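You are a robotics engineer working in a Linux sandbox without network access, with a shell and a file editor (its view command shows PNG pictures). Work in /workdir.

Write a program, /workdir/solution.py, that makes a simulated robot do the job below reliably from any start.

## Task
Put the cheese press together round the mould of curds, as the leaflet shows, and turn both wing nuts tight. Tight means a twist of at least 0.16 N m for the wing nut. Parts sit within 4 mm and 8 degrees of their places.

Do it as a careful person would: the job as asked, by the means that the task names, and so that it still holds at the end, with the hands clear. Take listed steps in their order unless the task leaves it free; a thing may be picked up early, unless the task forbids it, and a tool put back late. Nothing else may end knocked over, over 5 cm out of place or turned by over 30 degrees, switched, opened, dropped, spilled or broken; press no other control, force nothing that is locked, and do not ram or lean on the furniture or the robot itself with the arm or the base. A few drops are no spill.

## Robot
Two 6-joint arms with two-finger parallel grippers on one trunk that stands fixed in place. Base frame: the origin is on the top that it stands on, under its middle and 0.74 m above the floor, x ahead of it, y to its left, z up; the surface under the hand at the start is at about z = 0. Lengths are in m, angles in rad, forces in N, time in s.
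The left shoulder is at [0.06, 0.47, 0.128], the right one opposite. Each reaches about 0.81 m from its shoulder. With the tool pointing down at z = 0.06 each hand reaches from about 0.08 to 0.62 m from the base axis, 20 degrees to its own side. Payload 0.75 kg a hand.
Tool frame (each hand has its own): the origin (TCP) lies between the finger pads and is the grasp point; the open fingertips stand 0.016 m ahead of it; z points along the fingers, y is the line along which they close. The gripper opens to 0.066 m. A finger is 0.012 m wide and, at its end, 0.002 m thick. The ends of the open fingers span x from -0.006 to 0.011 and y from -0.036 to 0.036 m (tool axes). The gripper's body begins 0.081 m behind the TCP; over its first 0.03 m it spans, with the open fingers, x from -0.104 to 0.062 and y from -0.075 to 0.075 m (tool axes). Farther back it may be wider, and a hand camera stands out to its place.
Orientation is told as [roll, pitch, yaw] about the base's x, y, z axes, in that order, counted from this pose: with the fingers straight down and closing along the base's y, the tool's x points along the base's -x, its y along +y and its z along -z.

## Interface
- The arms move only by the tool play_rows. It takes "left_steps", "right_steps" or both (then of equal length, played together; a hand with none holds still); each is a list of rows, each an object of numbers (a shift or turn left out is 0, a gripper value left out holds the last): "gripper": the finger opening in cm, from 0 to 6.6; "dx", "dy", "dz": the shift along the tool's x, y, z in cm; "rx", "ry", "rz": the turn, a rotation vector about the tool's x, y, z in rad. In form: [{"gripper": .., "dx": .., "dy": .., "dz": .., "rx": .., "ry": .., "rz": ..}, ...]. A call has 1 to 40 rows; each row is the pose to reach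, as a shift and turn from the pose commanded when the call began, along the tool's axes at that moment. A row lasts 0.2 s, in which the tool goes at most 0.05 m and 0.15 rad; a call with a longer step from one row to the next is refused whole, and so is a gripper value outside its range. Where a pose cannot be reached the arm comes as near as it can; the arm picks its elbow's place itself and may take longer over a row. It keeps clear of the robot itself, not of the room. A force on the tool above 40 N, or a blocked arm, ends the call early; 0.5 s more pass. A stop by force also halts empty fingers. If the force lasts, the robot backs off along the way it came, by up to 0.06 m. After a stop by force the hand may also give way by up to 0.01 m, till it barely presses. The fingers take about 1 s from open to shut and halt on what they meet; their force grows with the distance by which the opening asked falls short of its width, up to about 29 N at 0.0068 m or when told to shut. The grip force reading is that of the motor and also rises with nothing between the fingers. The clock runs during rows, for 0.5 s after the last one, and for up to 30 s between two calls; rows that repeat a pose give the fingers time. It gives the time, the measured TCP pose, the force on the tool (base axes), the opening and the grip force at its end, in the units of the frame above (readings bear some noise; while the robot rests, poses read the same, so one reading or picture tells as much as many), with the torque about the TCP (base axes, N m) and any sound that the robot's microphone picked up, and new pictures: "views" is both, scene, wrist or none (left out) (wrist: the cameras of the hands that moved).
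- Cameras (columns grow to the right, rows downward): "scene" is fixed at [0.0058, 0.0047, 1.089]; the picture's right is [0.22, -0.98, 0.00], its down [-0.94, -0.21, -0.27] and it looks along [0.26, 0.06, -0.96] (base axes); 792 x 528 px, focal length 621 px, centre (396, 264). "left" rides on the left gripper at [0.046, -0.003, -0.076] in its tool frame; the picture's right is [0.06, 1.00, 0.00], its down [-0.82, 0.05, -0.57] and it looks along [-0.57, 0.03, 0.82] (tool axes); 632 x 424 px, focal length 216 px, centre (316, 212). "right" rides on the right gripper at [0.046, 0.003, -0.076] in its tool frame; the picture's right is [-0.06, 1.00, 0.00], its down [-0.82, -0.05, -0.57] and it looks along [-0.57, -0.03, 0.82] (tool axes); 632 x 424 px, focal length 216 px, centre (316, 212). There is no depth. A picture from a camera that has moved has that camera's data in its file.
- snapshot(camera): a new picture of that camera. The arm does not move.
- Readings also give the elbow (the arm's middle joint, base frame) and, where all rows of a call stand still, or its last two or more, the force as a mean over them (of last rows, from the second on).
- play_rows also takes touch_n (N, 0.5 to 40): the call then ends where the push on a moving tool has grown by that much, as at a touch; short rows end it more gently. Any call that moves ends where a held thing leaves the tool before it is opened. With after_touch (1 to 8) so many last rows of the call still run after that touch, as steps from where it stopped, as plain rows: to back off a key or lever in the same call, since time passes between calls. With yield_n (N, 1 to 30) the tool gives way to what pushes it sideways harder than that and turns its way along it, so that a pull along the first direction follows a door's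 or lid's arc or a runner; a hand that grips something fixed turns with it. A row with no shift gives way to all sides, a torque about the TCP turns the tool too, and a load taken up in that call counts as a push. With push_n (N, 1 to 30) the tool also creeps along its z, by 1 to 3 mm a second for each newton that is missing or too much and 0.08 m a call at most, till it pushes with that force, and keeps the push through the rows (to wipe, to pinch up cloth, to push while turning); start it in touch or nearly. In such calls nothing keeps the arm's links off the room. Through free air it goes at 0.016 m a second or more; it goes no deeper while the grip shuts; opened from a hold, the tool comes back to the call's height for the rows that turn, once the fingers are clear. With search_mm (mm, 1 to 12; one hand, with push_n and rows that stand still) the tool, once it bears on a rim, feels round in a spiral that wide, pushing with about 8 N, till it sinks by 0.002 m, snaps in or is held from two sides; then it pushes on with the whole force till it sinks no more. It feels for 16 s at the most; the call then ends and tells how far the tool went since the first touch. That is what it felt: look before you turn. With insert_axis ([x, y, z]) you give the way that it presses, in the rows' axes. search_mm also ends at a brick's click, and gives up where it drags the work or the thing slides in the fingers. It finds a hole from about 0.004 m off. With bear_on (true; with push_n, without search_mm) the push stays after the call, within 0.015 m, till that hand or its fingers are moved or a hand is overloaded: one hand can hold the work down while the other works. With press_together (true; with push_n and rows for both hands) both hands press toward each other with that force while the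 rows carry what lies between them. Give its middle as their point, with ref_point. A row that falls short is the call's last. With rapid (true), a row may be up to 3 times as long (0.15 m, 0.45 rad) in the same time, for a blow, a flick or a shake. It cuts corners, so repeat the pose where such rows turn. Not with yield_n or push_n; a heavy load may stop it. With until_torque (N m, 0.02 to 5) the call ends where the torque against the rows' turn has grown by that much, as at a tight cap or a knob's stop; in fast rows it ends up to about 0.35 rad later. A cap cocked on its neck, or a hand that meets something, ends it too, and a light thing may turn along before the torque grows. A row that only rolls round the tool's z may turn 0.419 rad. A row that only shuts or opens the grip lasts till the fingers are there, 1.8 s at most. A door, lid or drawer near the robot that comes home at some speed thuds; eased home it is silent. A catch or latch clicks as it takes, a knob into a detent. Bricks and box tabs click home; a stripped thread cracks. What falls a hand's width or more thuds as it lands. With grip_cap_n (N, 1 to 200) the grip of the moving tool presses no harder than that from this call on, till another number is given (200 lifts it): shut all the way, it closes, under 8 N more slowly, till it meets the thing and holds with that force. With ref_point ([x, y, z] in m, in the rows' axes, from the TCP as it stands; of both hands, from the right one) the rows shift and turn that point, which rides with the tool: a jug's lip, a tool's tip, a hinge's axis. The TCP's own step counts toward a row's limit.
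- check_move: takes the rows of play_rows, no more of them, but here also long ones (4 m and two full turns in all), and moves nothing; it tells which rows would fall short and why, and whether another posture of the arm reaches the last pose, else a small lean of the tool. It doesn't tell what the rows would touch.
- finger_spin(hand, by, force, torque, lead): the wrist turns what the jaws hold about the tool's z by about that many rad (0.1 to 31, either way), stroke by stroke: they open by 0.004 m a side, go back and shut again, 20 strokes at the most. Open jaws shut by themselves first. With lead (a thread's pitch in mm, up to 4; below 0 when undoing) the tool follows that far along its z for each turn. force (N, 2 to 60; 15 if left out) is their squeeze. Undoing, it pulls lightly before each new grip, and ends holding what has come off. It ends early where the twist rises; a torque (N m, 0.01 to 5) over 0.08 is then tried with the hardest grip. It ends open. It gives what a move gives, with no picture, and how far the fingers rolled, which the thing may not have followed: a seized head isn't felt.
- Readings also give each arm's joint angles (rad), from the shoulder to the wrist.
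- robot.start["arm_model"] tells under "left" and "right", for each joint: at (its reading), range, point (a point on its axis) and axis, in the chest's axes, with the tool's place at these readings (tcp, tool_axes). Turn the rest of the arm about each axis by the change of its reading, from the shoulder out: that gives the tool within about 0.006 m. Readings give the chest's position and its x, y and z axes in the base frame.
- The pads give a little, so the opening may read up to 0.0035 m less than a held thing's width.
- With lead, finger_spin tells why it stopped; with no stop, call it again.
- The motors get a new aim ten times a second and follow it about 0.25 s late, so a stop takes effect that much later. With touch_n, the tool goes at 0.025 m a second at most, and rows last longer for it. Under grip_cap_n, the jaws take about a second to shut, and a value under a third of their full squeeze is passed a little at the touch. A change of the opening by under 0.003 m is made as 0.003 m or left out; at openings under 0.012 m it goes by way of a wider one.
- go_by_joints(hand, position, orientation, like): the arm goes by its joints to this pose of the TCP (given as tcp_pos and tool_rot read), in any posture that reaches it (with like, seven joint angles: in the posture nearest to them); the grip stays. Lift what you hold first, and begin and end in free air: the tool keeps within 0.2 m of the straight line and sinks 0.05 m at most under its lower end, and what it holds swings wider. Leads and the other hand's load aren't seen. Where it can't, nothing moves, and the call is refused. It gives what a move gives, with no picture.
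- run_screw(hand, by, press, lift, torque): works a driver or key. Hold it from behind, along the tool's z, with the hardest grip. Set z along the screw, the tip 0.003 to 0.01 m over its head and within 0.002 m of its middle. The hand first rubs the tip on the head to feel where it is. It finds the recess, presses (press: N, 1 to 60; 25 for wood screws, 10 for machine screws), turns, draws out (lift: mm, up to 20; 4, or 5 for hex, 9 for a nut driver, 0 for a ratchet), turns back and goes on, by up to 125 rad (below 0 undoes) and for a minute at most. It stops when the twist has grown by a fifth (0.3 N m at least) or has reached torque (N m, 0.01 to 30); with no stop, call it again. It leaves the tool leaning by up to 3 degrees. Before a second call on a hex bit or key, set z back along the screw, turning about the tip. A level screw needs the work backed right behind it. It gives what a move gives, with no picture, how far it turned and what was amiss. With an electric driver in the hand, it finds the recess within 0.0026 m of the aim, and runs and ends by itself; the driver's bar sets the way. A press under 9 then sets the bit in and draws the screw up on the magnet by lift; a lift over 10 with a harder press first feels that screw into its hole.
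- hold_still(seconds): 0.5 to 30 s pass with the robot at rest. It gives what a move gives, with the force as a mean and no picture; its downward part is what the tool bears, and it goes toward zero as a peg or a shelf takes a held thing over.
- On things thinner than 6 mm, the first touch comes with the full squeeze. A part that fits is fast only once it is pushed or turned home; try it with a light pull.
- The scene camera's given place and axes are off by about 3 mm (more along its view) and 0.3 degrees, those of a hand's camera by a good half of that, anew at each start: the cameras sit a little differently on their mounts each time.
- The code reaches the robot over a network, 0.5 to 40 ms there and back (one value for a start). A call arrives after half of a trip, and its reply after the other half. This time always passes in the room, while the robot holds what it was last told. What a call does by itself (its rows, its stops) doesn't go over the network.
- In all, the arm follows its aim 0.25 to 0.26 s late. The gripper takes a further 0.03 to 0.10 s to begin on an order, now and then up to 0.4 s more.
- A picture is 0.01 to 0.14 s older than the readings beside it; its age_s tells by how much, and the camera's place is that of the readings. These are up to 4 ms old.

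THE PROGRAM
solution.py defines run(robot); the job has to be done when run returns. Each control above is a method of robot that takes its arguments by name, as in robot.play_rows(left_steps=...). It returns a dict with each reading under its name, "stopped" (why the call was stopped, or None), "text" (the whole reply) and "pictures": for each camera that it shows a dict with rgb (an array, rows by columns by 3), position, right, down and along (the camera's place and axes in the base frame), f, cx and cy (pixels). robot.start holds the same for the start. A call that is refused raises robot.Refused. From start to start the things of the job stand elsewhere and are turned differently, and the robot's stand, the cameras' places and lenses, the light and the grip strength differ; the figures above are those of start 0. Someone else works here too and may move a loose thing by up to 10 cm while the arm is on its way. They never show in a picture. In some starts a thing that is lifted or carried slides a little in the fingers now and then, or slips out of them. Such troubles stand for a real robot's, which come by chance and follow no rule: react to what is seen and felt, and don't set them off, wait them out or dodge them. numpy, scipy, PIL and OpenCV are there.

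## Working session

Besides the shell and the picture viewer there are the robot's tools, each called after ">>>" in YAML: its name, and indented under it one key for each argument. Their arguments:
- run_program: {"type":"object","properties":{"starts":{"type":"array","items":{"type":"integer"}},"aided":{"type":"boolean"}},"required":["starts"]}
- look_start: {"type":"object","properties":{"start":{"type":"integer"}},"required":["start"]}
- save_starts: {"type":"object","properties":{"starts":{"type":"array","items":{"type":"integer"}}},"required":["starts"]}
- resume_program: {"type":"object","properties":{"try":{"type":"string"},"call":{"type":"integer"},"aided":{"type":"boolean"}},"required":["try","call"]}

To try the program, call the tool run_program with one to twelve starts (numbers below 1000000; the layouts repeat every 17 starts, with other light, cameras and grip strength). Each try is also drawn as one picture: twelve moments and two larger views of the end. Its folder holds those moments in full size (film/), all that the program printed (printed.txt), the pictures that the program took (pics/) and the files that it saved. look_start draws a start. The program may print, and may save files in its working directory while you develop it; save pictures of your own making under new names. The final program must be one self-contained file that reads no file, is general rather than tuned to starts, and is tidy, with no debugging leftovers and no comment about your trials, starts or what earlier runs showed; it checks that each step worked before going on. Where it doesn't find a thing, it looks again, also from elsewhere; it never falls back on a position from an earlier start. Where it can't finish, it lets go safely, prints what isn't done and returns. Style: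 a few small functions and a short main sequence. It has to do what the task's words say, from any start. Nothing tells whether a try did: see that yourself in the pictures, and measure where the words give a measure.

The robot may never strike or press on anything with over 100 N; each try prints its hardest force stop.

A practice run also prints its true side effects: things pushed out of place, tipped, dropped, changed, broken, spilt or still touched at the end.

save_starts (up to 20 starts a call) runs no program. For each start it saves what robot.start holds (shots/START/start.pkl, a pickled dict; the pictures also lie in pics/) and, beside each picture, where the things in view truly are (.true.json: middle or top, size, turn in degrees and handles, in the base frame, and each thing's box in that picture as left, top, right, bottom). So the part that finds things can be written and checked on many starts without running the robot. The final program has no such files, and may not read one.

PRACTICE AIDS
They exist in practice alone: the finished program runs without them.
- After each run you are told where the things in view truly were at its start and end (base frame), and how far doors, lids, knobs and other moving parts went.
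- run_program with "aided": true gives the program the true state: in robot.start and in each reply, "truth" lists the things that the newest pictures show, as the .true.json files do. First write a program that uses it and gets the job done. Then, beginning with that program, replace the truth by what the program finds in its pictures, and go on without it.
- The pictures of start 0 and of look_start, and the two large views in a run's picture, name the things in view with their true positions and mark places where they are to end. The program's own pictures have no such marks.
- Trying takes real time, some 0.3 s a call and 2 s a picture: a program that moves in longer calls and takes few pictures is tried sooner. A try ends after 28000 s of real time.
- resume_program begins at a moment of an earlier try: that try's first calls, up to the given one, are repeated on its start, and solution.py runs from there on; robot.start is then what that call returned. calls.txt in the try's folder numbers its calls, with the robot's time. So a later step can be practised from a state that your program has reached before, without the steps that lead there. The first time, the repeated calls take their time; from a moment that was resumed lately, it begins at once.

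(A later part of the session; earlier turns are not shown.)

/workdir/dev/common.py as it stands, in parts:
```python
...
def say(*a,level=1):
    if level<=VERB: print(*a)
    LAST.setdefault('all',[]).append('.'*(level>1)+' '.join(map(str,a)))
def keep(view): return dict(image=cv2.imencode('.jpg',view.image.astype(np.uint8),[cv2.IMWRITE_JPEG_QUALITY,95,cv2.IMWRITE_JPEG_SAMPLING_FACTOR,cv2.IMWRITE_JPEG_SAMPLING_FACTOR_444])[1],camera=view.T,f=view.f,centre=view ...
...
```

```bash
cd /workdir && sed -i "s/'.'\*(level>1)/'.'*int(level>1)/" dev/common.py && cat src/a_geo.py src/b_shapes.py src/c_sight.py
```

```text
"""Puts the cheese press together as its leaflet shows and turns both wing nuts tight.

Every part is modelled as a few convex solids.  The same models serve to find the parts in the
pictures, to calibrate the arms and to plan moves that touch nothing.  Poses are 4 x 4 matrices.
"""
import itertools
from collections import namedtuple

import cv2
import numpy as np
from numpy.linalg import inv, norm
from scipy.ndimage import gaussian_filter1d
from scipy.optimize import least_squares
from scipy.spatial import ConvexHull, KDTree

MM = 0.001
DEG = np.pi / 180
X, Y, Z = np.eye(3)
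DOWN = np.diag([-1.0, 1.0, -1.0])


class Setback(Exception):
    """A step did not work out; it may be tried again."""


# ---------------------------------------------------------------- geometry

def turn(vector):
    return cv2.Rodrigues(np.asarray(vector, float))[0]


def turn_vector(R):
    axis = np.array([R[2, 1] - R[1, 2], R[0, 2] - R[2, 0], R[1, 0] - R[0, 1]]) / 2
    angle = np.arctan2(norm(axis), (np.trace(R) - 1) / 2)
    return cv2.Rodrigues(R)[0].ravel() if angle > 3 else axis / np.sinc(angle / np.pi)


def pose(position=(0, 0, 0), R=None):
    T = np.eye(4)
    T[:3, 3] = position
    if R is not None:
        T[:3, :3] = R
    return T


def upright(position, yaw=0.0):
    return pose(position, turn(Z * yaw))


def moved(T, shift=(0, 0, 0), spin=(0, 0, 0)):
    """T shifted, and turned about its own origin, both along the outer axes."""
    return pose(T[:3, 3] + shift, turn(spin) @ T[:3, :3])


def change(A, B):
    """The shift and the turn that take pose A to pose B."""
    return np.r_[B[:3, 3] - A[:3, 3], turn_vector(B[:3, :3] @ A[:3, :3].T)]


def between(A, B, step=0.03, swing=0.1):
    """Evenly spaced poses after A up to B."""
    d = change(A, B)
    n = int(max(1, np.ceil(norm(d[:3]) / step), np.ceil(norm(d[3:]) / swing)))
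    return [moved(A, d[:3] * k / n, d[3:] * k / n) for k in range(1, n + 1)]


def apply(T, points):
    return np.asarray(points) @ T[:3, :3].T + T[:3, 3]


def unit(vector):
    return vector / norm(vector)


def wrap(angle, period=2 * np.pi):
    return (angle + period / 2) % period - period / 2


def bearing(vector):
    return np.arctan2(vector[1], vector[0])


def lean(T):
    """The angle between a pose's z axis and the vertical."""
    return np.arccos(np.clip(T[2, 2], -1, 1))


def levelled(T, height):
    return upright([T[0, 3], T[1, 3], height], bearing(T[:, 0]))


# ---------------------------------------------------------------- the parts (lengths in mm)

# Colours as log(red / green) and log(blue / green) relative to the table, with their spreads.
COLOURS = {
    "table": (0.0, 0.0, 0.09, 0.08), "wood": (0.42, -0.18, 0.13, 0.16),
    "dark wood": (0.56, -0.05, 0.16, 0.14), "tin": (0.12, 0.22, 0.16, 0.10),
    "blue": (-0.35, 0.65, 0.45, 0.35), "white": (0.27, 0.10, 0.11, 0.13),
    "cream": (0.31, -0.02, 0.10, 0.13), "red": (1.40, 0.08, 0.55, 0.30),
    "brass": (0.36, -0.75, 0.20, 0.42), "steel": (0.20, 0.20, 0.16, 0.12),
}


FACE, HOLE = 1, -1


class Solid:
    """A convex piece of a part.  A flat one, a FACE or a HOLE, shows its outline but hides nothing."""

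    def __init__(self, corners, colour=None, flat=0):
        self.corners = np.array(corners, float) * MM
        self.colour, self.flat = colour, flat
        if not flat:
            self.planes = np.unique(ConvexHull(self.corners).equations.round(7), axis=0)


def ring(radius, z, at=(0, 0)):
    a = np.linspace(0, 2 * np.pi, 48 if radius > 20 else 24, endpoint=False)
    return np.c_[at[0] + radius * np.cos(a), at[1] + radius * np.sin(a), z + 0 * a]


def drum(colour, *levels, at=(0, 0)):
    """A round solid through the given (radius, height) levels."""
    return Solid(np.vstack([ring(r, z, at) for r, z in levels]), colour)


def box(colour, xs, ys, zs, flat=0):
    return Solid(list(itertools.product(xs, ys, zs)), colour, flat)


def mouth(colour, radius, z, at=(0, 0)):
    return Solid(ring(radius, z, at), colour, HOLE)


def face(colour, radius, z):
    return Solid(ring(radius, z), colour, FACE)


def finger(side, back, gap=0.0):
    """The last part of one finger, from its tip to that far behind the tool's origin."""
    corners = [(PAD_X + x * (8.1 - 0.235 * z + 0.0016 * z * z), side * (gap / 2 + y), z)
               for x in (-1, 1) for z in (16, 2, -back) for y in (max(0, 2 - z) / 10, 8.3 - 0.42 * z)]
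    return Solid(corners, "black")


def wing(side):
    corners = [(7, 2.4), (11.6, 2.4), (20.1, 14), (18.5, 22), (12.6, 22), (7, 11)]
    return Solid([(side * x, y, z) for x, z in corners for y in (-1.5, 1.5)], "steel")


def skin(shape, spacing):
    """Points spread over a shape's surface."""
    points = []
    for solid in shape:
        for a, b, c in [] if solid.flat else solid.corners[ConvexHull(solid.corners).simplices]:
            steps = np.linspace(0, 1, int(2 * max(norm(a - b), norm(b - c), norm(c - a)) / spacing) + 2)
            points += [a + u * (b - a) + v * (c - a) for u in steps for v in steps if u + v < 1.001]
    points = np.array(points)
    points = points[np.argsort(-norm(points - points.mean(0), axis=1))]
    return points[np.unique(np.round(points / spacing), axis=0, return_index=True)[1]]


PAD_X = 2.9
FINGERS = {side: [finger(side, 58), box("black", (-26, 32), (0, side * 42), (-80, -52))] for side in (1, -1)}
HAND_SHAPE = [box("black", (-38, 36), (-77, 77), (-105, -75)), box("black", (-38, 30), (-46, 46), (-225, -105)),
              box("black", (-108, -38), (-26, 26), (-138, -93)), box("black", (30, 62), (-13, 13), (-102, -72))]
FINGER_SKIN, HAND_SKIN = skin(FINGERS[1], 0.008), skin(HAND_SHAPE, 0.013)

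ROD_X, ROD_TOP = 88 * MM, 199.2 * MM
ROD = [drum(None, (3.75, z0), (3.75, z1)) for z0, z1 in ((31, 75), (75, 120), (120, 160))] + \
      [drum("steel", (3.7, 160), (3.7, 198.5), (3, 199.2)), drum("steel", (8.5, 29.6), (8.5, 31))]
BASE = [box(None, (-111.5, 111.5), (-71.7, 71.7), (4.9, 29.6)), box("wood", (-111.5, 111.5), (-71.7, 71.7), (29.6,), FACE)] + \
       [Solid(solid.corners / MM + X * x, solid.colour) for solid in ROD for x in (-88, 88)] + \
       [drum("dark wood", (3.45, 29.6), (3.45, 38.1), at=(x, y)) for x in (-47.35, 47.35) for y in (-47.35, 47.35)]
SHAPES = {
    "base": BASE,
    "tray": [drum(None, (61.5, 0), (63, 13)), face("tin", 63, 13), mouth("tin", 59.8, 13)],
    "dish": [drum("blue", (56.2, 0), (56.5, 22)), face("blue", 56.5, 22), mouth("blue", 52.4, 22)],
    "mould": [drum("white", (52, 0), (52, 70)), face("white", 52, 70), mouth("white", 49, 70)],
    "follower": [drum("wood", (47.9, 0), (47.9, 11.8)), face("wood", 47.9, 11.8),
                 drum("wood", (13, 11.8), (13, 29.6)), face("wood", 13, 29.6)],
    "block": [drum("dark wood", (24, 0), (24, 33.7)), face("dark wood", 24, 33.7)],
    "bar": [box("wood", (-108, 108), (-18, 18), (0, 20)), box("wood", (-108, 108), (-18, 18), (20,), FACE),
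            box("wood", (-12.7, 12.7), (-4.7, 4.7), (20,), HOLE), mouth("wood", 4.7, 20, (88, 0)), mouth("wood", 4.7, 20, (-88, 0))],
    "gauge": [box("cream", (-12, 12), (-4.1, 4.1), (0, 68))],
    "spring": [drum("red", (9.45, 0), (9.45, 30)), mouth("red", 4.85, 30)],
    "collar": [drum(None, (12.25, 0), (12.25, 7.8)), face("brass", 12.25, 7.8), mouth("brass", 4.65, 7.8)],
    "nut": [drum("steel", (7.7, 0), (7.7, 10.8)), face(None, 7.7, 10.8), mouth(None, 3.7, 10.4), wing(1), wing(-1)],
}
STACK = ("tray", "dish", "mould", "follower", "block")
ROUND = (*STACK, "spring", "collar")
FRAME = ("base", "bar", "gauge", "spring", "collar")
HOLDER = [box("dark wood", (-23, 23), (-69, 17), (-2, 11))]
ARM_FOOT = [drum(None, (r, 0), (r, z)) for r, z in ((112, 30), (85, 90), (68, 200))]
CAMERA_POST = [drum(None, (52, 0), (52, 60)), box(None, (-150, 25), (-25, 25), (0, 900))]
LEAFLET = [box(None, (z / 2 - 30, 195), (-212, 212), (0, z)) for z in (60, 110, 160, 210, 268)]
# ---------------------------------------------------------------- pictures

def sample(image, pixels):
    pixels = pixels.astype(np.float32)
    return cv2.remap(image, pixels[..., 0], pixels[..., 1], cv2.INTER_LINEAR, borderMode=cv2.BORDER_REPLICATE)


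def camera_pose(picture):
    axes = np.array([picture["right"], picture["down"], picture["along"]], float).T
    return pose(picture["position"], turn(cv2.Rodrigues(axes)[0]))


class Camera:
    """The lens of a picture at pose T, and the things in front of it, posed relative to it."""

    def __init__(self, picture, T, front=()):
        self.T, self.front = T, [(shape, inv(T) @ P) for shape, P in front]
        self.f, self.centre = picture["f"], np.array([picture["cx"], picture["cy"]]) - 0.5
        self.size = np.array(np.shape(picture["rgb"])[1::-1])

    def project(self, points):
        local = apply(inv(self.T), points)
        depth = local[..., 2]
        return self.centre + self.f * local[..., :2] / np.maximum(depth, 1e-4)[..., None], depth

    def rays(self, pixels):
        """Directions through pixels, scaled to a depth of one."""
        flat = (np.asarray(pixels) - self.centre) / self.f
        return np.concatenate([flat, np.ones_like(flat[..., :1])], -1) @ self.T[:3, :3].T

    def shows(self, pixels, border=4):
        return ((pixels > border) & (pixels < self.size - 1 - border)).all(-1)

    def hiders(self, others):
        return [(shape, self.T @ P) for shape, P in self.front] + list(others)

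    def cast(self, pixels, things):
        """The depth and colour of the first solid that each pixel's ray meets."""
        rays = self.rays(pixels)
        depth, colour = np.full(len(rays), np.inf), np.full(len(rays), "table", object)
        for shape, T in things:
            eye, local = apply(inv(T), self.T[:3, 3]), rays @ T[:3, :3]
            for solid in shape:
                if solid.flat:
                    continue
                slope = local @ solid.planes[:, :3].T + 1e-12
                t = -(solid.planes[:, :3] @ eye + solid.planes[:, 3]) / slope
                enter, leave = np.where(slope < 0, t, 0).max(1), np.where(slope > 0, t, 9).min(1)
                hit = (enter < leave) & (enter < depth)
                depth[hit], colour[hit] = enter[hit], solid.colour
        return depth, colour


class View(Camera):
    """A picture with its colours taken relative to the table's."""

    def __init__(self, picture, T=None, front=(), table=None):
        super().__init__(picture, camera_pose(picture) if T is None else T, front)
        self.image = np.asarray(picture["rgb"], np.float32)
        smooth = cv2.GaussianBlur(self.image, (0, 0), 0.7)
        red, green, blue = cv2.split(np.log(smooth + 8))
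        a, b, self.light = red - green, blue - green, smooth.max(2)
        if table is None:
            greenish = (a < -0.12) & (abs(b + 0.2) < 0.25) & (abs(self.light - 150) < 85)
            table = np.median(a[greenish]), np.median(b[greenish])
        self.table, self.a, self.b = table, a - table[0], b - table[1]
        self.maps = {}

    def likeness(self, colour):
        """For each pixel, from 0 to 1, how well it matches a colour."""
        if colour not in self.maps:
            if colour is None:
                like = 0 * self.light
            elif colour == "black":
                like = np.clip((70 - self.light) / 25, 0, 1)
            else:
                a, b, wide_a, wide_b = COLOURS[colour]
                like = np.exp(-0.5 * (((self.a - a) / wide_a) ** 2 + ((self.b - b) / wide_b) ** 2) ** 2)
                like *= np.clip((self.light - 18) / 20, 0, 1)
            self.maps[colour] = like.astype(np.float32)
        return self.maps[colour]


class Outline:
    """The visible outline of a shape in a view: points on the shape, pixels, normals, colours."""

    def __init__(self, view, shape, T, others=(), spacing=3.0):
        pieces = [self.trace(view, solid, T, spacing) for solid in shape]
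        pieces = [piece for piece in pieces if piece] or [(np.zeros((0, 3)), np.zeros((0, 2)), [], [])]
        points, normals, colours, flats = (np.concatenate(column) for column in zip(*pieces))
        pixels, depth = view.project(apply(T, points))
        seen = view.shows(pixels)
        behind, beyond = view.cast(pixels + normals, [(shape, T)])
        seen &= (behind > depth - 2.5 * MM) & ((beyond != colours) | (behind > depth + 4 * MM) | (flats != 0))
        for offset in (-2, 3):
            seen &= view.cast(pixels + offset * normals, view.hiders(others))[0] > depth - 3 * MM
        self.points, self.pixels = points[seen], pixels[seen]
        self.colours = colours[seen]
        self.normals = normals[seen] * np.where(flats[seen] == HOLE, -1, 1)[:, None]

    @staticmethod
    def trace(view, solid, T, spacing):
        pixels, depth = view.project(apply(T, solid.corners))
        if depth.min() < 0.012:
            return None
        order = cv2.convexHull(pixels.astype(np.float32), returnPoints=False).ravel()
        order = np.r_[order, order[0]]
        sides = np.diff(pixels[order], axis=0)
        lengths = norm(sides, axis=1) + 1e-9
        n = int(np.clip(lengths.sum() / spacing, 6, 160))
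        at = np.interp((np.arange(n) + 0.5) / n * lengths.sum(), np.r_[0, lengths.cumsum()], np.arange(len(order)))
        k, share = at.astype(int), at % 1
        a, b = order[k], order[k + 1]
        share = (share * depth[a] / (share * depth[a] + (1 - share) * depth[b]))[:, None]
        normals = sides[k][:, ::-1] * [1, -1] / lengths[k, None]
        points = solid.corners[a] * (1 - share) + solid.corners[b] * share
        return points, normals, np.full(n, solid.colour, object), np.full(n, solid.flat)

    def along(self, view, pixels):
        """How well pixels (one row for each outline point) match that point's colour."""
        like = np.zeros(pixels.shape[:2], np.float32)
        for colour in set(self.colours):
            rows = self.colours == colour
            like[rows] = sample(view.likeness(colour), pixels[rows])
        return like

    def scan(self, view, reach):
        """Steps along each normal, the picture's slope there and, at its peaks, how much each looks like the edge."""
        steps = np.arange(-reach - 2.5, reach + 2.6, 0.5)
        line = self.pixels[:, None] + steps[:, None] * self.normals[:, None]
        side = self.normals[:, None, ::-1] * [1, -1]
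        profile = sum(sample(view.image, line + k * side) for k in (-1, 0, 1)) / 3
        slope = norm(gaussian_filter1d(profile, 1.2, axis=1, order=1), axis=2)
        like = self.along(view, line)
        inside, outside = np.roll(like, 4, 1), np.roll(like, -4, 1)
        trust = np.clip(0.2 + 0.2 * inside + inside - outside, 0.02, 1)
        shiny = np.isin(self.colours, [None, "steel"])
        trust[shiny] = 0.4 + 0.3 * trust[shiny] * (self.colours[shiny] == "steel")[:, None]
        trust *= np.clip(slope / 6, 0, 1)
        peak = (slope >= np.roll(slope, 1, 1)) & (slope > np.roll(slope, -1, 1)) & (abs(steps) <= reach)
        return steps, slope, peak * trust

    def edges(self, view, reach):
        """How far along each normal the picture's edge lies, and how much to trust it."""
        steps, slope, trust = self.scan(view, reach)
        best = (trust * slope ** 0.5 * np.exp(-0.5 * (steps / reach) ** 2)).argmax(1).clip(1, len(steps) - 2)
        rows = np.arange(len(best))
        before, at, after = (slope[rows, best + k] for k in (-1, 0, 1))
        fine = np.clip(0.5 * (before - after) / np.minimum(before - 2 * at + after, -1e-6), -1, 1)
        return steps[best] + fine / 2, trust[rows, best]

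    def linearise(self, view, T):
        """How far the outline has shifted along its normals, and how that changes with the shape's and the camera's pose."""
        points = apply(T, self.points)
        pixels, depth = view.project(points)
        flat = (pixels - view.centre) / view.f
        pull = np.c_[self.normals, -(self.normals * flat).sum(1)] * (view.f / depth)[:, None] @ view.T[:3, :3].T
        slopes = np.c_[pull, np.cross(points - T[:3, 3], pull), -pull, np.cross(pull, points - view.T[:3, 3])]
        return ((pixels - self.pixels) * self.normals).sum(1), slopes


class Fit:
    """A shape at a pose that may be off by spread (three shifts, three turns).

    Once refined, count is how many points of its outline were in view, support the share of them
    that lay on edges, weakest that share among the points that fix it in its weakest level direction,
    and information what the pictures alone say about the pose.
    """

    def __init__(self, shape, T, spread):
        self.shape, self.T, self.spread = shape, T, spread
        self.count, self.support, self.weakest, self.information = 0, 0.0, 0.0, np.zeros((6, 6))


def refine(views, fits, others=(), reaches=(2.5, 2, 1.5), shake=(1e-6,) * 6):
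    """Moves the fits, and the cameras within shake, till all outlines lie on the pictures' edges."""
    items = [*fits, *views]
    guesses = [item.T for item in items]
    prior = np.diag(1 / np.concatenate([fit.spread for fit in fits] + [shake] * len(views)) ** 2)
    slot = dict(zip(items, np.arange(len(prior)).reshape(-1, 6)))
    for reach in reaches:
        outlines = [(fit, view, Outline(view, fit.shape, fit.T, [*others, *((f.shape, f.T) for f in fits if f is not fit)]))
                    for fit in fits for view in views]
        outlines = [(fit, view, line, *line.edges(view, reach)) for fit, view, line in outlines if len(line.points) > 3]
        for _ in range(4):
            information, pull, hits = 0 * prior, np.zeros(len(prior)), {fit: [] for fit in fits}
            for fit, view, line, offsets, trust in outlines:
                shift, slopes = line.linearise(view, fit.T)
                miss, both = offsets - shift, np.r_[slot[fit], slot[view]]
                weight = trust / (1 + (miss / max(0.5, reach / 4)) ** 2) / 0.4 ** 2
                # A whole outline may show a little too wide or too narrow; that tells nothing of its distance.
                weighted = (slopes - weight @ slopes / (weight.sum() + 1 / 0.4 ** 2)) * weight[:, None]
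                information[np.ix_(both, both)] += weighted.T @ slopes
                pull[both] += weighted.T @ miss
                hits[fit].append(np.c_[(abs(miss) < 1) * np.clip(trust / 0.35, 0, 1), slopes[:, :2]])
            pull += prior @ np.concatenate([change(item.T, guess) for item, guess in zip(items, guesses)])
            for item, step in zip(items, np.linalg.solve(information + prior, pull).reshape(-1, 6)):
                item.T = moved(item.T, step[:3], step[3:])
    for fit in fits:
        hit, level = np.split(np.vstack(hits[fit] or [np.zeros((0, 3))]), [1], axis=1)
        level = abs(level / (norm(level, axis=1, keepdims=True) + 1e-9) @ ring(1, 0)[:12, :2].T) ** 4
        fit.count, fit.support = len(hit), hit.sum() / max(len(hit), 6)
        fit.weakest = ((hit * level).sum(0) / np.maximum(level.sum(0), 1)).min()
        fit.information = information[np.ix_(slot[fit], slot[fit])]
    return fits[0]


def best_shift(view, shape, T, reach, others=()):
    """The shift in the picture, up to reach pixels, that lays the outline best on its colours."""
    outline = Outline(view, shape, T, others, spacing=5)
    if len(outline.points) < 6:
        return np.zeros(2)
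    steps = np.linspace(-reach, reach, 2 * min(int(reach), 22) + 1)
    shifts = np.array(list(itertools.product(steps, steps)))
    band = 1.5 + steps[1] - steps[0]
    inside, outside = (outline.along(view, (outline.pixels + k * outline.normals)[:, None] + shifts)
                       for k in (-band, band))
    return shifts[((inside - outside).mean(0) - 0.03 * (norm(shifts, axis=1) / reach) ** 2).argmax()]


def search(views, fit, others=(), reach=9):
    """Moves a fit to where, among many poses within its spread, most of its outline meets edges."""
    lines = [(view, Outline(view, fit.shape, fit.T, others)) for view in views]
    lines = [(view, line) for view, line in lines if len(line.points) > 3]
    if not lines:
        return
    peaks = np.vstack([line.scan(view, reach)[2] for view, line in lines]) ** 0.5
    slopes = np.vstack([line.linearise(view, fit.T)[1][:, :6] for view, line in lines]) * fit.spread
    steps, rows = np.arange(peaks.shape[1]), np.arange(len(peaks))
    random, best = np.random.default_rng(0), np.zeros((1, 6))
    for blur in (4, 2.8, 2, 1.6, 1.3, 1, 0.8, 0.7, 0.6):
        worth = (peaks[:, None] * np.exp(-0.5 * ((steps[:, None] - steps) / 2 / min(blur, 1.6)) ** 2).astype(np.float32)).max(2)
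        scatter = np.linalg.cholesky(inv(np.eye(6) + 3 * slopes.T @ slopes / len(rows) / blur ** 2))
        tried = np.vstack([best, best[random.integers(len(best), size=1200)] + random.normal(size=(1200, 6)) @ scatter.T])
        at = np.clip(np.rint(2 * tried @ slopes.T + steps.mean()), 0, steps[-1]).astype(int)
        best = tried[np.argsort(0.002 * (tried ** 2).sum(1) - worth[rows, at].mean(1))[:int(40 * blur)]]
    fit.T = moved(fit.T, *np.split(best[0] * fit.spread, 2))


def locate(view, shape, T, spread, reach, others=(), slide=False):
    """Fits a shape whose place in the picture may be off by up to reach pixels; with slide it keeps its height."""
    while reach > 8:
        pixel, depth = view.project(T[:3, 3])
        eye, ray = view.T[:3, 3], view.rays(pixel + best_shift(view, shape, T, reach, others))
        T = pose(eye + ray * ((T[2, 3] - eye[2]) / ray[2] if slide else depth), T[:3, :3])
        reach /= 4
    fit = Fit(shape, T, spread)
    search([view], fit, others)
    return refine([view], [fit], others)
```

```bash
cd /workdir && cat src/d_arm.py src/e_room.py src/f_calibrate.py
```

```text
# ---------------------------------------------------------------- the arms

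UPPER_ARM, FOREARM, HAND = np.array([0.0596, 0.3]), 0.3, 0.1997
JOINT_RANGE = np.array([[-3.0, -1.75, 0.5, -2.6, 0.2, -3.0], [3.0, 1.19, 3.0, 2.6, 2.12, 3.0]])
BIG_JOINTS = np.array([1, 1, 1, 0, 0, 0])
OPEN, SHUT = 0.066, 0.8 * MM
PARKED = (0, 0.22, 0.28, 0, 0, 0)
# What calibration finds for an arm, and how far each is expected to lie from its usual value:
# joint offsets, sag of three joints, shift and tilt of the arm's foot, shift and turn of the camera.
USUAL = np.zeros(20)
UNUSUAL = np.r_[0.025, 0.01, 0.01, 0.05, 0.025, 0.05, [0.001] * 3, [2.5 * MM] * 3, [0.005] * 2, [0.8 * MM] * 3, [0.003] * 3]


def read_turn(angles):
    roll, pitch, yaw = angles
    return turn(Z * yaw) @ turn(Y * pitch) @ turn(X * roll) @ DOWN


def turn_angles(R):
    R = R @ DOWN
    return [float(a) for a in (np.arctan2(R[2, 1], R[2, 2]), -np.arcsin(R[2, 0]), np.arctan2(R[1, 0], R[0, 0]))]


class Arm:
    """One arm: its kinematics as calibrated, its camera, and moves that allow for joint friction."""

    def __init__(self, robot, side):
        self.robot, self.side = robot, side
        self.sign = 1 if side == "left" else -1
        self.senses = np.array([-self.sign, 1, 1, -self.sign, 1, -self.sign])
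        start = robot.start
        self.shoulder = np.array(start["arm_model"][side]["point"][1]) + Z * start["chest position"][2]
        self.lens = start["pictures"][side]
        self.table = View(self.lens).table
        self.other, self.held, self.grasp = None, None, None
        self.edges, self.twists = np.zeros((2, 6)), []
        self.take(start)
        self.aim = self.q.copy()
        self.camera = inv(self.forward(self.q)) @ camera_pose(self.lens)
        self.tune(USUAL)

    def tune(self, values):
        self.offset, self.sag, shift, tilt, camera = np.split(values, [6, 9, 12, 14])
        self.foot = pose(self.shoulder + shift, turn([*tilt, 0])) @ pose(-self.shoulder)
        self.mount = moved(self.camera, camera[:3], camera[3:])

    # kinematics

    def forward(self, q):
        R = turn(Z * q[0])
        elbow = self.shoulder + R @ turn(Y * q[1]) @ [UPPER_ARM[0], 0, UPPER_ARM[1]]
        R = R @ turn(Y * (q[1] + q[2]))
        wrist = elbow + FOREARM * R[:, 2]
        R = R @ turn(Z * q[3]) @ turn(Y * q[4]) @ turn(Z * q[5])
        return pose(wrist + HAND * R[:, 2], R)

    def slopes(self, q):
        T = self.forward(q)
        return np.array([change(T, self.forward(q + step)) for step in 1e-5 * np.eye(6)]).T / 1e-5

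    def inverse(self, T):
        """The elbow-up joint angles for a pose; beyond its reach the elbow comes out straight."""
        wrist = T[:3, 3] - HAND * T[:3, 2] - self.shoulder
        upper, kink = norm(UPPER_ARM), np.arctan2(*UPPER_ARM)
        bend = np.arccos(np.clip((wrist @ wrist - upper ** 2 - FOREARM ** 2) / (2 * upper * FOREARM), -1, 1))
        rise = np.arctan2(norm(wrist[:2]), wrist[2]) - np.arctan2(FOREARM * np.sin(bend), upper + FOREARM * np.cos(bend))
        R = turn(-Y * (rise + bend)) @ turn(-Z * bearing(wrist)) @ T[:3, :3]
        return np.array([bearing(wrist), rise - kink, bend + kink, np.arctan2(R[1, 2], R[0, 2]),
                         np.arccos(np.clip(R[2, 2], -1, 1)), np.arctan2(R[2, 1], -R[2, 0])])

    def weights(self, q):
        """The torque that weight puts on the shoulder, the elbow and the wrist."""
        upper = UPPER_ARM @ [np.cos(q[1]), np.sin(q[1])]
        fore, hand = FOREARM * np.sin(q[1] + q[2]), HAND * np.sin(q[1] + q[2] + q[4])
        return 9.81 * np.cumsum([0.34 * hand, 1.32 * fore, 2.1 * upper])[::-1]

    def error(self, q):
        """How far the true joint angles lie from the readings: fixed offsets and sag under weight."""
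        return self.offset + np.insert(self.sag * self.weights(q), [0, 2, 3], 0)

    def trail(self, q):
        """How far each joint comes to rest from its aim on average, and how far friction adds to that."""
        shoulder, elbow, wrist = self.weights(q)
        return (np.array([0, 2.7 * shoulder, 2.1 * elbow, 0, 4 * wrist, 0]) * 1e-3,
                np.array([5, 1.5 + 1.6 * abs(shoulder), 2 + 1.8 * abs(elbow), 1.5, 1.5, 2.5]) * 1e-3)

    def solve(self, T):
        """The readings at which the hand truly has pose T."""
        true = self.inverse(inv(self.foot) @ T)
        return true - self.error(true - self.error(true))

    def strain(self, T):
        """How awkward a pose is for this arm: small where it is easy, infinite where it is out of reach."""
        q = self.solve(T)
        room = np.minimum(q - JOINT_RANGE[0], JOINT_RANGE[1] - q)
        return np.inf if room.min() < 0 else float((0.12 / (room + 0.1)).sum() + 0.03 * q[5] ** 2)

    def reaches(self, T):
        return self.strain(T) < np.inf

    def body(self, T, gap, loaded=True):
        """Points on the forearm, the hand and, if loaded, what it holds."""
        finger = FINGER_SKIN + Y * gap / 2
        points = [HAND_SKIN, finger, finger * [1, -1, 1]]
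        if self.held and loaded:
            points.append(apply(self.grasp, self.held.skin))
        q, wrist = self.inverse(T), T[:3, 3] - HAND * T[:3, 2]
        back = turn(Z * q[0]) @ turn(Y * (q[1] + q[2])) @ -Z
        return np.vstack([apply(T, np.vstack(points)), wrist - 0.045 * Z + np.outer(np.arange(0, FOREARM, 0.02), back)])

    def hand_at(self, q):
        return self.foot @ self.forward(q + self.error(q))

    @property
    def hand(self):
        return self.hand_at(self.q)

    def stance(self, T):
        """A hand pose as bearing, distance and height from the arm's foot, heading, bank and tilt."""
        out = T[:3, 3] - self.shoulder
        R = turn(-Z * bearing(out)) @ T[:3, :3] @ DOWN
        return np.array([bearing(out), norm(out[:2]), T[2, 3], np.arctan2(-R[0, 1], R[1, 1]),
                         np.arcsin(np.clip(R[2, 1], -1, 1)), np.arctan2(R[2, 0], R[2, 2])])

    def posed(self, stance):
        towards, distance, height, heading, bank, tilt = stance
        position = [*self.shoulder[:2] + distance * turn(Z * towards)[:2, 0], height]
        return pose(position, turn(Z * (towards + heading)) @ turn(X * bank) @ turn(-Y * tilt) @ DOWN)

    def sweep(self, A, B):
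        """The poses after A up to B, along an arc round the arm's foot."""
        a, b = self.stance(A), self.stance(B)
        n = int(np.ceil(max(norm((b - a)[:3] * [max(a[1], b[1]), 1, 1]) / 0.03, abs(b - a)[[0, 3, 4, 5]].sum() / 0.11, 1)))
        return [self.posed(a + (b - a) * k / n) for k in range(1, n + 1)]

    # readings and pictures

    def take(self, reply):
        """Takes in the readings; the joint angles are sharpened by the pose, which has other noise."""
        side = self.side
        T = pose(reply[side + "_tcp_pos"], read_turn(reply[side + "_tool_rot"]))
        self.joints = list(reply[side + "_joint angles"])
        q = np.delete(self.joints, 2) * self.senses
        weight = 1 / np.repeat([0.15 * MM, 1.2e-3, 0.5e-3], [3, 3, 6])
        slopes = np.vstack([self.slopes(q), np.eye(6)]) * weight[:, None]
        self.q = q + np.linalg.lstsq(slopes, np.r_[change(self.forward(q), T), [0] * 6] * weight)[0]
        self.gap = reply[side + "_finger_gap"]
        self.force, self.torque = np.array(reply[side + "_ft_force"]), np.array(reply[side + "_torque"])

    def fingers(self, hand):
        return [(shape, hand @ pose(Y * side * self.gap / 2)) for side, shape in FINGERS.items()]

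    def shapes(self):
        return [*self.fingers(self.hand), (HAND_SHAPE, self.hand)]

    def picture(self):
        return self.robot.snapshot(camera=self.side)["pictures"][self.side]

    def hiders(self, hand):
        """What of the robot stands in the camera's way: these fingers and the other hand."""
        return self.fingers(hand) + self.other.shapes()

    def look(self):
        return View(self.picture(), self.hand @ self.mount, self.hiders(self.hand), self.table)

    # calibration

    def find_mount(self, pictures):
        """Corrects the camera's place on the hand by where the open fingertips show."""
        tips = [finger(side, 11, OPEN / MM) for side in (1, -1)]
        spread = [3 * MM] * 3 + [0.2 * DEG] * 3
        fits = [refine([View(p, self.camera, table=self.table)], [Fit(tips, np.eye(4), spread)], reaches=(12, 8, 4, 2.5, 2))
                for p in pictures]
        shift = np.median([change(np.eye(4), fit.T) for fit in fits], axis=0)
        self.camera = inv(moved(np.eye(4), shift[:3], shift[3:])) @ self.camera
        self.tune(USUAL)

    # moves

    def reset(self, T):
        """Goes to T through free air by the joints, which makes the robot's aim known."""
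        aim = self.solve(T)
        goal = self.forward(aim)
        self.take(self.robot.go_by_joints(hand=self.side, position=goal[:3, 3].tolist(),
                                          orientation=turn_angles(goal[:3, :3]), like=self.joints))
        self.aim = aim

    def spaced(self, aims):
        """These joint aims, with more between those that lie farther apart than a row can go."""
        rows = [self.aim]
        for aim in aims:
            step, rolls = change(self.forward(rows[-1]), self.forward(aim)), np.array_equal(aim[:5], rows[-1][:5])
            size = abs(aim[5] - rows[-1][5]) / 0.36 if rolls else max(norm(step[:3]) / 0.045, norm(step[3:]) / 0.14)
            rows += list(np.linspace(rows[-1], aim, int(size) + 2)[1:])
        return rows[1:]

    def play(self, aims, gap=None, **options):
        """Plays rows through the given joint aims."""
        aims = self.spaced(aims)
        for first in range(0, len(aims), 40):
            back, rows = inv(self.forward(self.aim)), []
            for aim in aims[first:first + 40]:
                step = back @ self.forward(aim)
                values = np.r_[step[:3, 3] * 100, turn_vector(step[:3, :3])].tolist()
                rows.append(dict(zip(("dx", "dy", "dz", "rx", "ry", "rz"), values)))
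                if gap is not None:
                    rows[-1]["gripper"] = float(gap * 100)
            reply = self.robot.play_rows(**{self.side + "_steps": rows}, **options)
            self.take(reply)
            self.aim = aim
            if reply["stopped"]:
                self.aim = self.q.copy()
                raise Setback("the %s arm was %s" % (self.side, reply["stopped"]))

    def follow(self, poses, gap=None):
        """Moves the hand through true poses, aiming each joint ahead by as much as it trails."""
        last, aims = self.q, []
        sag, friction = self.trail(last)
        lag = np.clip((self.aim + sag - last) / friction, -1, 1)
        for T in poses:
            q = self.solve(T)
            sag, friction = self.trail(q)
            lag = np.clip(lag + (q - last) / 0.003, -1, 1)
            aims.append(q - sag + lag * friction)
            last = q
        self.play(aims, gap)
        self.edges = np.zeros((2, 6))

    def go(self, T, step=0.02):
        self.follow(between(self.hand, T, step))

    def nudge(self, shift):
        """Moves the aim on from where it is, whatever the hand has made of it."""
        T = self.forward(self.aim)
        self.play([self.inverse(P) for P in between(T, moved(T, shift), 0.008)])

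    def steer(self, T):
        """One small step to pose T.  Each big joint that is off is aimed past its friction; what the
        joints then fall short by goes into edges, one row for each way of turning."""
        goal, before = self.solve(T), self.q
        sag, friction = self.trail(goal)
        way = np.sign(goal - before) * (abs(goal - before) > 0.8e-3) * BIG_JOINTS
        share = np.array([1 + way, 1 - way]) / 2
        self.play([goal - sag + way * friction + (share * self.edges).sum(0)])
        short = (goal - self.q) * np.where(BIG_JOINTS, 0.6 * abs(way), 0.35)
        stuck = abs(way) * ((self.q - before) * way < 0.5e-3) > 0
        short[stuck] = (way * np.maximum(abs(short), 1.5e-3))[stuck]
        self.edges = np.clip(self.edges + np.ceil(share) * short, -0.014, 0.014)

    def miss(self, T):
        """How far the held part, or else the hand, lies from where it would be with the hand at T."""
        point = self.grasp[:3, 3] if self.held else np.zeros(3)
        return apply(T, point) - apply(self.hand, point)

    def settle(self, T, within, tries=10):
        """Steers the hand till it is that near to pose T (twice that in height)."""
        for _ in range(tries):
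            if norm(self.miss(T) * [1, 1, 0.5]) < within and norm(change(self.hand, T)[3:]) < 0.4 * DEG + 5 * within:
                break
            self.steer(T)
        say("   settle", _, self.miss(T) * 1e3, level=2)

    def sink(self, T, step):
        """Lowers the hand straight to pose T, unless it comes to bear on something; tells the height left."""
        left = lowest = -self.miss(T)[2]
        pressed, edges, free = 0, self.edges, None
        while left > 0.6 * MM and pressed < min(left, 5 * MM):
            self.steer(moved(T, Z * max(left - step, -0.5 * MM)))
            left, pressed = -self.miss(T)[2], pressed + 0.6 * step
            say("   sink", self.miss(T) * 1e3, "pressed %.1f" % (pressed * 1e3), self.force, level=2)
            if left < lowest - 0.4 * step:
                lowest, pressed, edges = left, 0, self.edges
            if free is None or not pressed:
                free = self.force[2]
            elif self.force[2] > free + 7:
                break
        self.edges = edges
        return left

    def roll(self, angle):
        """Turns the wrist alone, to that reading."""
        self.play([np.r_[self.aim[:5], angle]])

    def set_gap(self, gap, force=200):
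        self.play([self.aim], gap, grip_cap_n=force)
        self.play([self.aim] * 2)

    def relax(self):
        """Takes off what the arm presses or pulls with."""
        self.play([self.q - self.trail(self.q)[0] + self.edges.mean(0)])


# ---------------------------------------------------------------- the table and what stands on it

class Part:
    """One part of the press.  Once it is fitted, seat is its pose on the base."""

    def __init__(self, kind, T):
        self.kind, self.T, self.origin, self.seat, self.checked = kind, T, T, None, False
        self.shape = SHAPES[kind]
        self.skin = skin(self.shape, 0.012)
        self.size = np.ptp(self.skin, axis=0).max()

    def adopted(self, seen):
        """Its pose as seen; a round part keeps the turn about its axis that it had."""
        if self.kind not in ROUND:
            return seen
        return moved(self.T, seen[:3, 3] - self.T[:3, 3], np.cross(self.T[:3, 2], seen[:3, 2]))


def joined(parts, origin):
    """Fitted parts as one shape, about an origin on the base."""
    return [Solid(apply(inv(origin) @ part.seat, solid.corners) / MM, solid.colour, solid.flat)
            for part in parts for solid in part.shape]


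def outlines(shape, T):
    """Each solid as an upright prism with a rounded rectangle under it: place, turn, half sides, radius, bottom, top."""
    for solid in shape:
        if not solid.flat:
            corners = apply(T, solid.corners).astype(np.float32)
            (x, y), (a, b), angle = cv2.minAreaRect(corners[:, :2].copy())
            centre, radius = cv2.minEnclosingCircle(corners[:, :2].copy())
            round_one = np.pi * radius ** 2 < a * b
            plan = (*centre, 0, 0, 0, radius) if round_one else (x, y, angle * DEG, a / 2, b / 2, 0)
            yield *plan, corners[:, 2].min(), corners[:, 2].max()


class Obstacles:
    """Things to keep clear of, among them the table and an arm that stands still."""

    def __init__(self, things, table=True, arm=None):
        self.table, self.arm = table, arm and KDTree(arm.body(arm.hand, arm.gap))
        self.prisms = np.array([prism for shape, T in things for prism in outlines(shape, T)], np.float32)

    def distance(self, points):
        low, high = points.min(0), points.max(0)
        x, y, _, a, b, radius, _, top = self.prisms.T
        span = np.hypot(a, b) + radius + 0.04
        near = (x + span > low[0]) & (x - span < high[0]) & (y + span > low[1]) & (y - span < high[1]) & (top + 0.04 > low[2])
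        x, y, angle, a, b, radius, bottom, top = self.prisms[near].T
        px, py, pz = points.astype(np.float32).T[..., None]
        cos, sin = np.cos(angle), np.sin(angle)
        u, v = abs((px - x) * cos + (py - y) * sin) - a, abs((py - y) * cos - (px - x) * sin) - b
        aside = np.hypot(u.clip(0), v.clip(0)) - radius
        to_arm = self.arm.query(points[::4], distance_upper_bound=0.08)[0].min() - 0.035 if self.arm else 1
        apart = np.maximum(aside, np.maximum(pz - top, bottom - pz))
        return min(apart.min(initial=0.04), to_arm, low[2] if self.table else 1)


class Room:
    """The arms, the parts and the fixed things, and ways for the arms between them."""

    def __init__(self, robot):
        self.robot, self.arms = robot, [Arm(robot, side) for side in ("left", "right")]
        self.arms[1].other, self.arms[0].other = self.arms
        self.parts, self.base, self.home = [], None, None
        self.scene, self.scene_error = None, np.eye(4)
        self.begun, self.failed = None, []
        self.fixed = [(CAMERA_POST, np.eye(4))] + [(ARM_FOOT, pose([*arm.shoulder[:2], 0])) for arm in self.arms]
        self.random = np.random.default_rng(0)

    def things(self, *skip):
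        """The parts as shapes and poses, a held one where it is now."""
        for arm in self.arms:
            if arm.held:
                arm.held.T = arm.hand @ arm.grasp
        return [(part.shape, part.T) for part in self.parts if part not in skip]

    def obstacles(self, arm):
        return Obstacles(self.fixed + self.things(arm.held), arm=arm.other)

    def fitted(self):
        return [part for part in self.parts if part.seat is not None]

    def loose(self, kind):
        return [part for part in self.parts if part.kind == kind and part.seat is None]

    def move_base(self, T):
        for part in self.fitted():
            part.T = T @ part.seat

    def route(self, arm, A, B, gap, tries=150):
        """Poses from A to B that keep the arm and its load clear of everything, or None."""
        if direct := self.short_route(arm, A, B, gap, tries):
            return direct
        home = arm.posed([*PARKED[:4], *arm.stance(A)[4:]] if arm.held else PARKED)
        second = self.short_route(arm, home, B, gap, tries)
        first = second and self.short_route(arm, A, home, gap, tries)
        return first and first + second

    def short_route(self, arm, A, B, gap, tries):
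        obstacles = self.obstacles(arm)
        ends = [(T, 0.7 * obstacles.distance(arm.body(T, gap)) - 2 * MM) for T in (A, B)]

        def clear(T):
            needed = min(margin, *(room + 0.2 * norm(T[:3, 3] - end[:3, 3]) for end, room in ends))
            return obstacles.distance(arm.body(T, gap)) >= needed

        for margin, count in ((0.025, 20), (0.015, tries)):
            for stops in itertools.islice(self.detours(arm, arm.stance(A), arm.stance(B)), count):
                legs = [arm.sweep(P, Q) for P, Q in zip([A] + stops, stops + [B])]
                poses = [T for leg in legs for T in leg + leg[-1:]]
                if (all(map(clear, poses[::-3])) and all(map(arm.reaches, poses)) and all(map(clear, poses))
                        and abs(np.diff([arm.solve(T) for T in [A] + poses], axis=0)).max() < 0.4):
                    return poses
        return None

    def detours(self, arm, a, b):
        """Stops to try on the way between two stances: none, then ever higher ones, then any."""
        def raised(stance, height, scatter):
            stance = stance + scatter * self.random.normal(size=6) * [0.2, 0.07, 0, 0.7, 0, 0 if arm.held else 0.3]
            stance[1:3] = max(stance[1], 0.2), max(stance[2], height)
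            while stance[1] > 0.3 and not arm.reaches(arm.posed(stance)):
                stance[1] -= 0.02
            return arm.posed(stance)

        yield []
        for height in np.arange(0.08, 0.36, 0.04):
            yield [raised(a, height, 0), raised(b, height, 0)]
        while True:
            height = self.random.uniform(0.1, 0.34)
            yield [raised(stance, height, self.random.integers(2)) for stance in (a, a, b, b)][self.random.integers(2):]

    def travel(self, arm, T, gap=None):
        poses = self.route(arm, arm.hand, T, max(arm.gap, gap or 0), 400)
        if poses is None:
            raise Setback("there is no clear way for the %s arm" % arm.side)
        arm.follow(poses, gap)

    def travel_to_any(self, arm, options):
        """Takes an empty hand to the first of these poses that has a clear way; tells whether there was one."""
        for T in options:
            poses = self.route(arm, arm.hand, T, OPEN, 40)
            if poses:
                arm.follow(poses, OPEN)
                return True
        return False

    def park(self, arm):
        if norm(arm.hand[:3, 3] - arm.posed(PARKED)[:3, 3]) > 0.03:
            self.travel(arm, arm.posed(PARKED), OPEN)


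# ---------------------------------------------------------------- calibration

class Calibration:
    """Finds how both arms differ from their readings, and where the base stands, from views of it."""

    def __init__(self, arms, base):
        self.arms, self.first, self.views = arms, base, []
        self.spread = np.r_[6 * MM, 6 * MM, 1 * DEG, UNUSUAL, UNUSUAL]
        self.values = np.zeros(len(self.spread))

    def add(self, arm, view, fit):
        floor = np.diag(np.repeat([0.25 * MM, 0.12 * DEG], 3) ** 2)
        weight = np.linalg.cholesky(inv(inv(fit.information + np.eye(6)) + floor)).T
        self.views.append((arm, arm.q, view.T, fit.T, weight))
        fitted = least_squares(self.misses, self.values, max_nfev=8)
        self.values = fitted.x
        return self.adopt(self.values)

    def adopt(self, values):
        base, *tunings = np.split(values * self.spread, [3, 3 + len(USUAL)])
        for arm, tuning in zip(self.arms, tunings):
            arm.tune(USUAL + tuning)
        return moved(self.first, [*base[:2], 0], Z * base[2])

    def misses(self, values):
        base, misses = self.adopt(values), [values]
        for arm, q, camera, seen, weight in self.views:
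            miss = weight @ change(seen, camera @ inv(arm.hand_at(q) @ arm.mount) @ base)
            misses.append(miss / (1 + miss @ miss / 60) ** 0.25)
        return np.concatenate(misses)


def base_views(room, arm):
    """Endless, widely differing hand poses from which the arm's camera sees the whole base."""
    obstacles, middle = room.obstacles(arm), room.base.T[:3, 3]
        for _ in range(3000):
            stance = arm.stance(pose(middle + room.random.uniform([-0.22, -0.05, 0.2], [0.1, 0.27, 0.3]) * [1, arm.sign, 1]))
            stance[3:] = (0, 1.3, 0, -1.3)[n % 4] + room.random.uniform(-0.6, 0.6), *room.random.uniform([-0.3, -0.1], [0.3, 0.8])
            T = arm.posed(stance)
            x, y, depth = apply(inv(T @ arm.mount), middle + 0.05 * Z)
            if (abs(x) < 0.5 * depth and -0.65 * depth < y < -0.15 * depth and arm.strain(T) < 1.6
                    and obstacles.distance(arm.body(T, OPEN)) >= 0.039):
                yield T
                break


def calibrate(room):
    """Learns both arms' errors by looking at the base from all round."""
    calibration = Calibration(room.arms, room.base.T)
    for arm in room.arms:
        good = 0
        for T in itertools.islice(base_views(room, arm), 24):
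            room.travel(arm, T)
            view, spread, others = arm.look(), [0.02] * 3 + [0.1] * 3, room.things(room.base)
            fit = locate(view, BASE, room.base.T, spread, 40 if good < 3 else 12, others)
            fit = locate(view, BASE, fit.T, spread, 0, others)
            if fit.support > 0.62 and fit.count > 120:
                room.move_base(calibration.add(arm, view, fit))
                good += 1
            if good == 10:
                break
        if good < 5:
            raise Setback("the %s arm could not be calibrated" % arm.side)
        room.park(arm)
```

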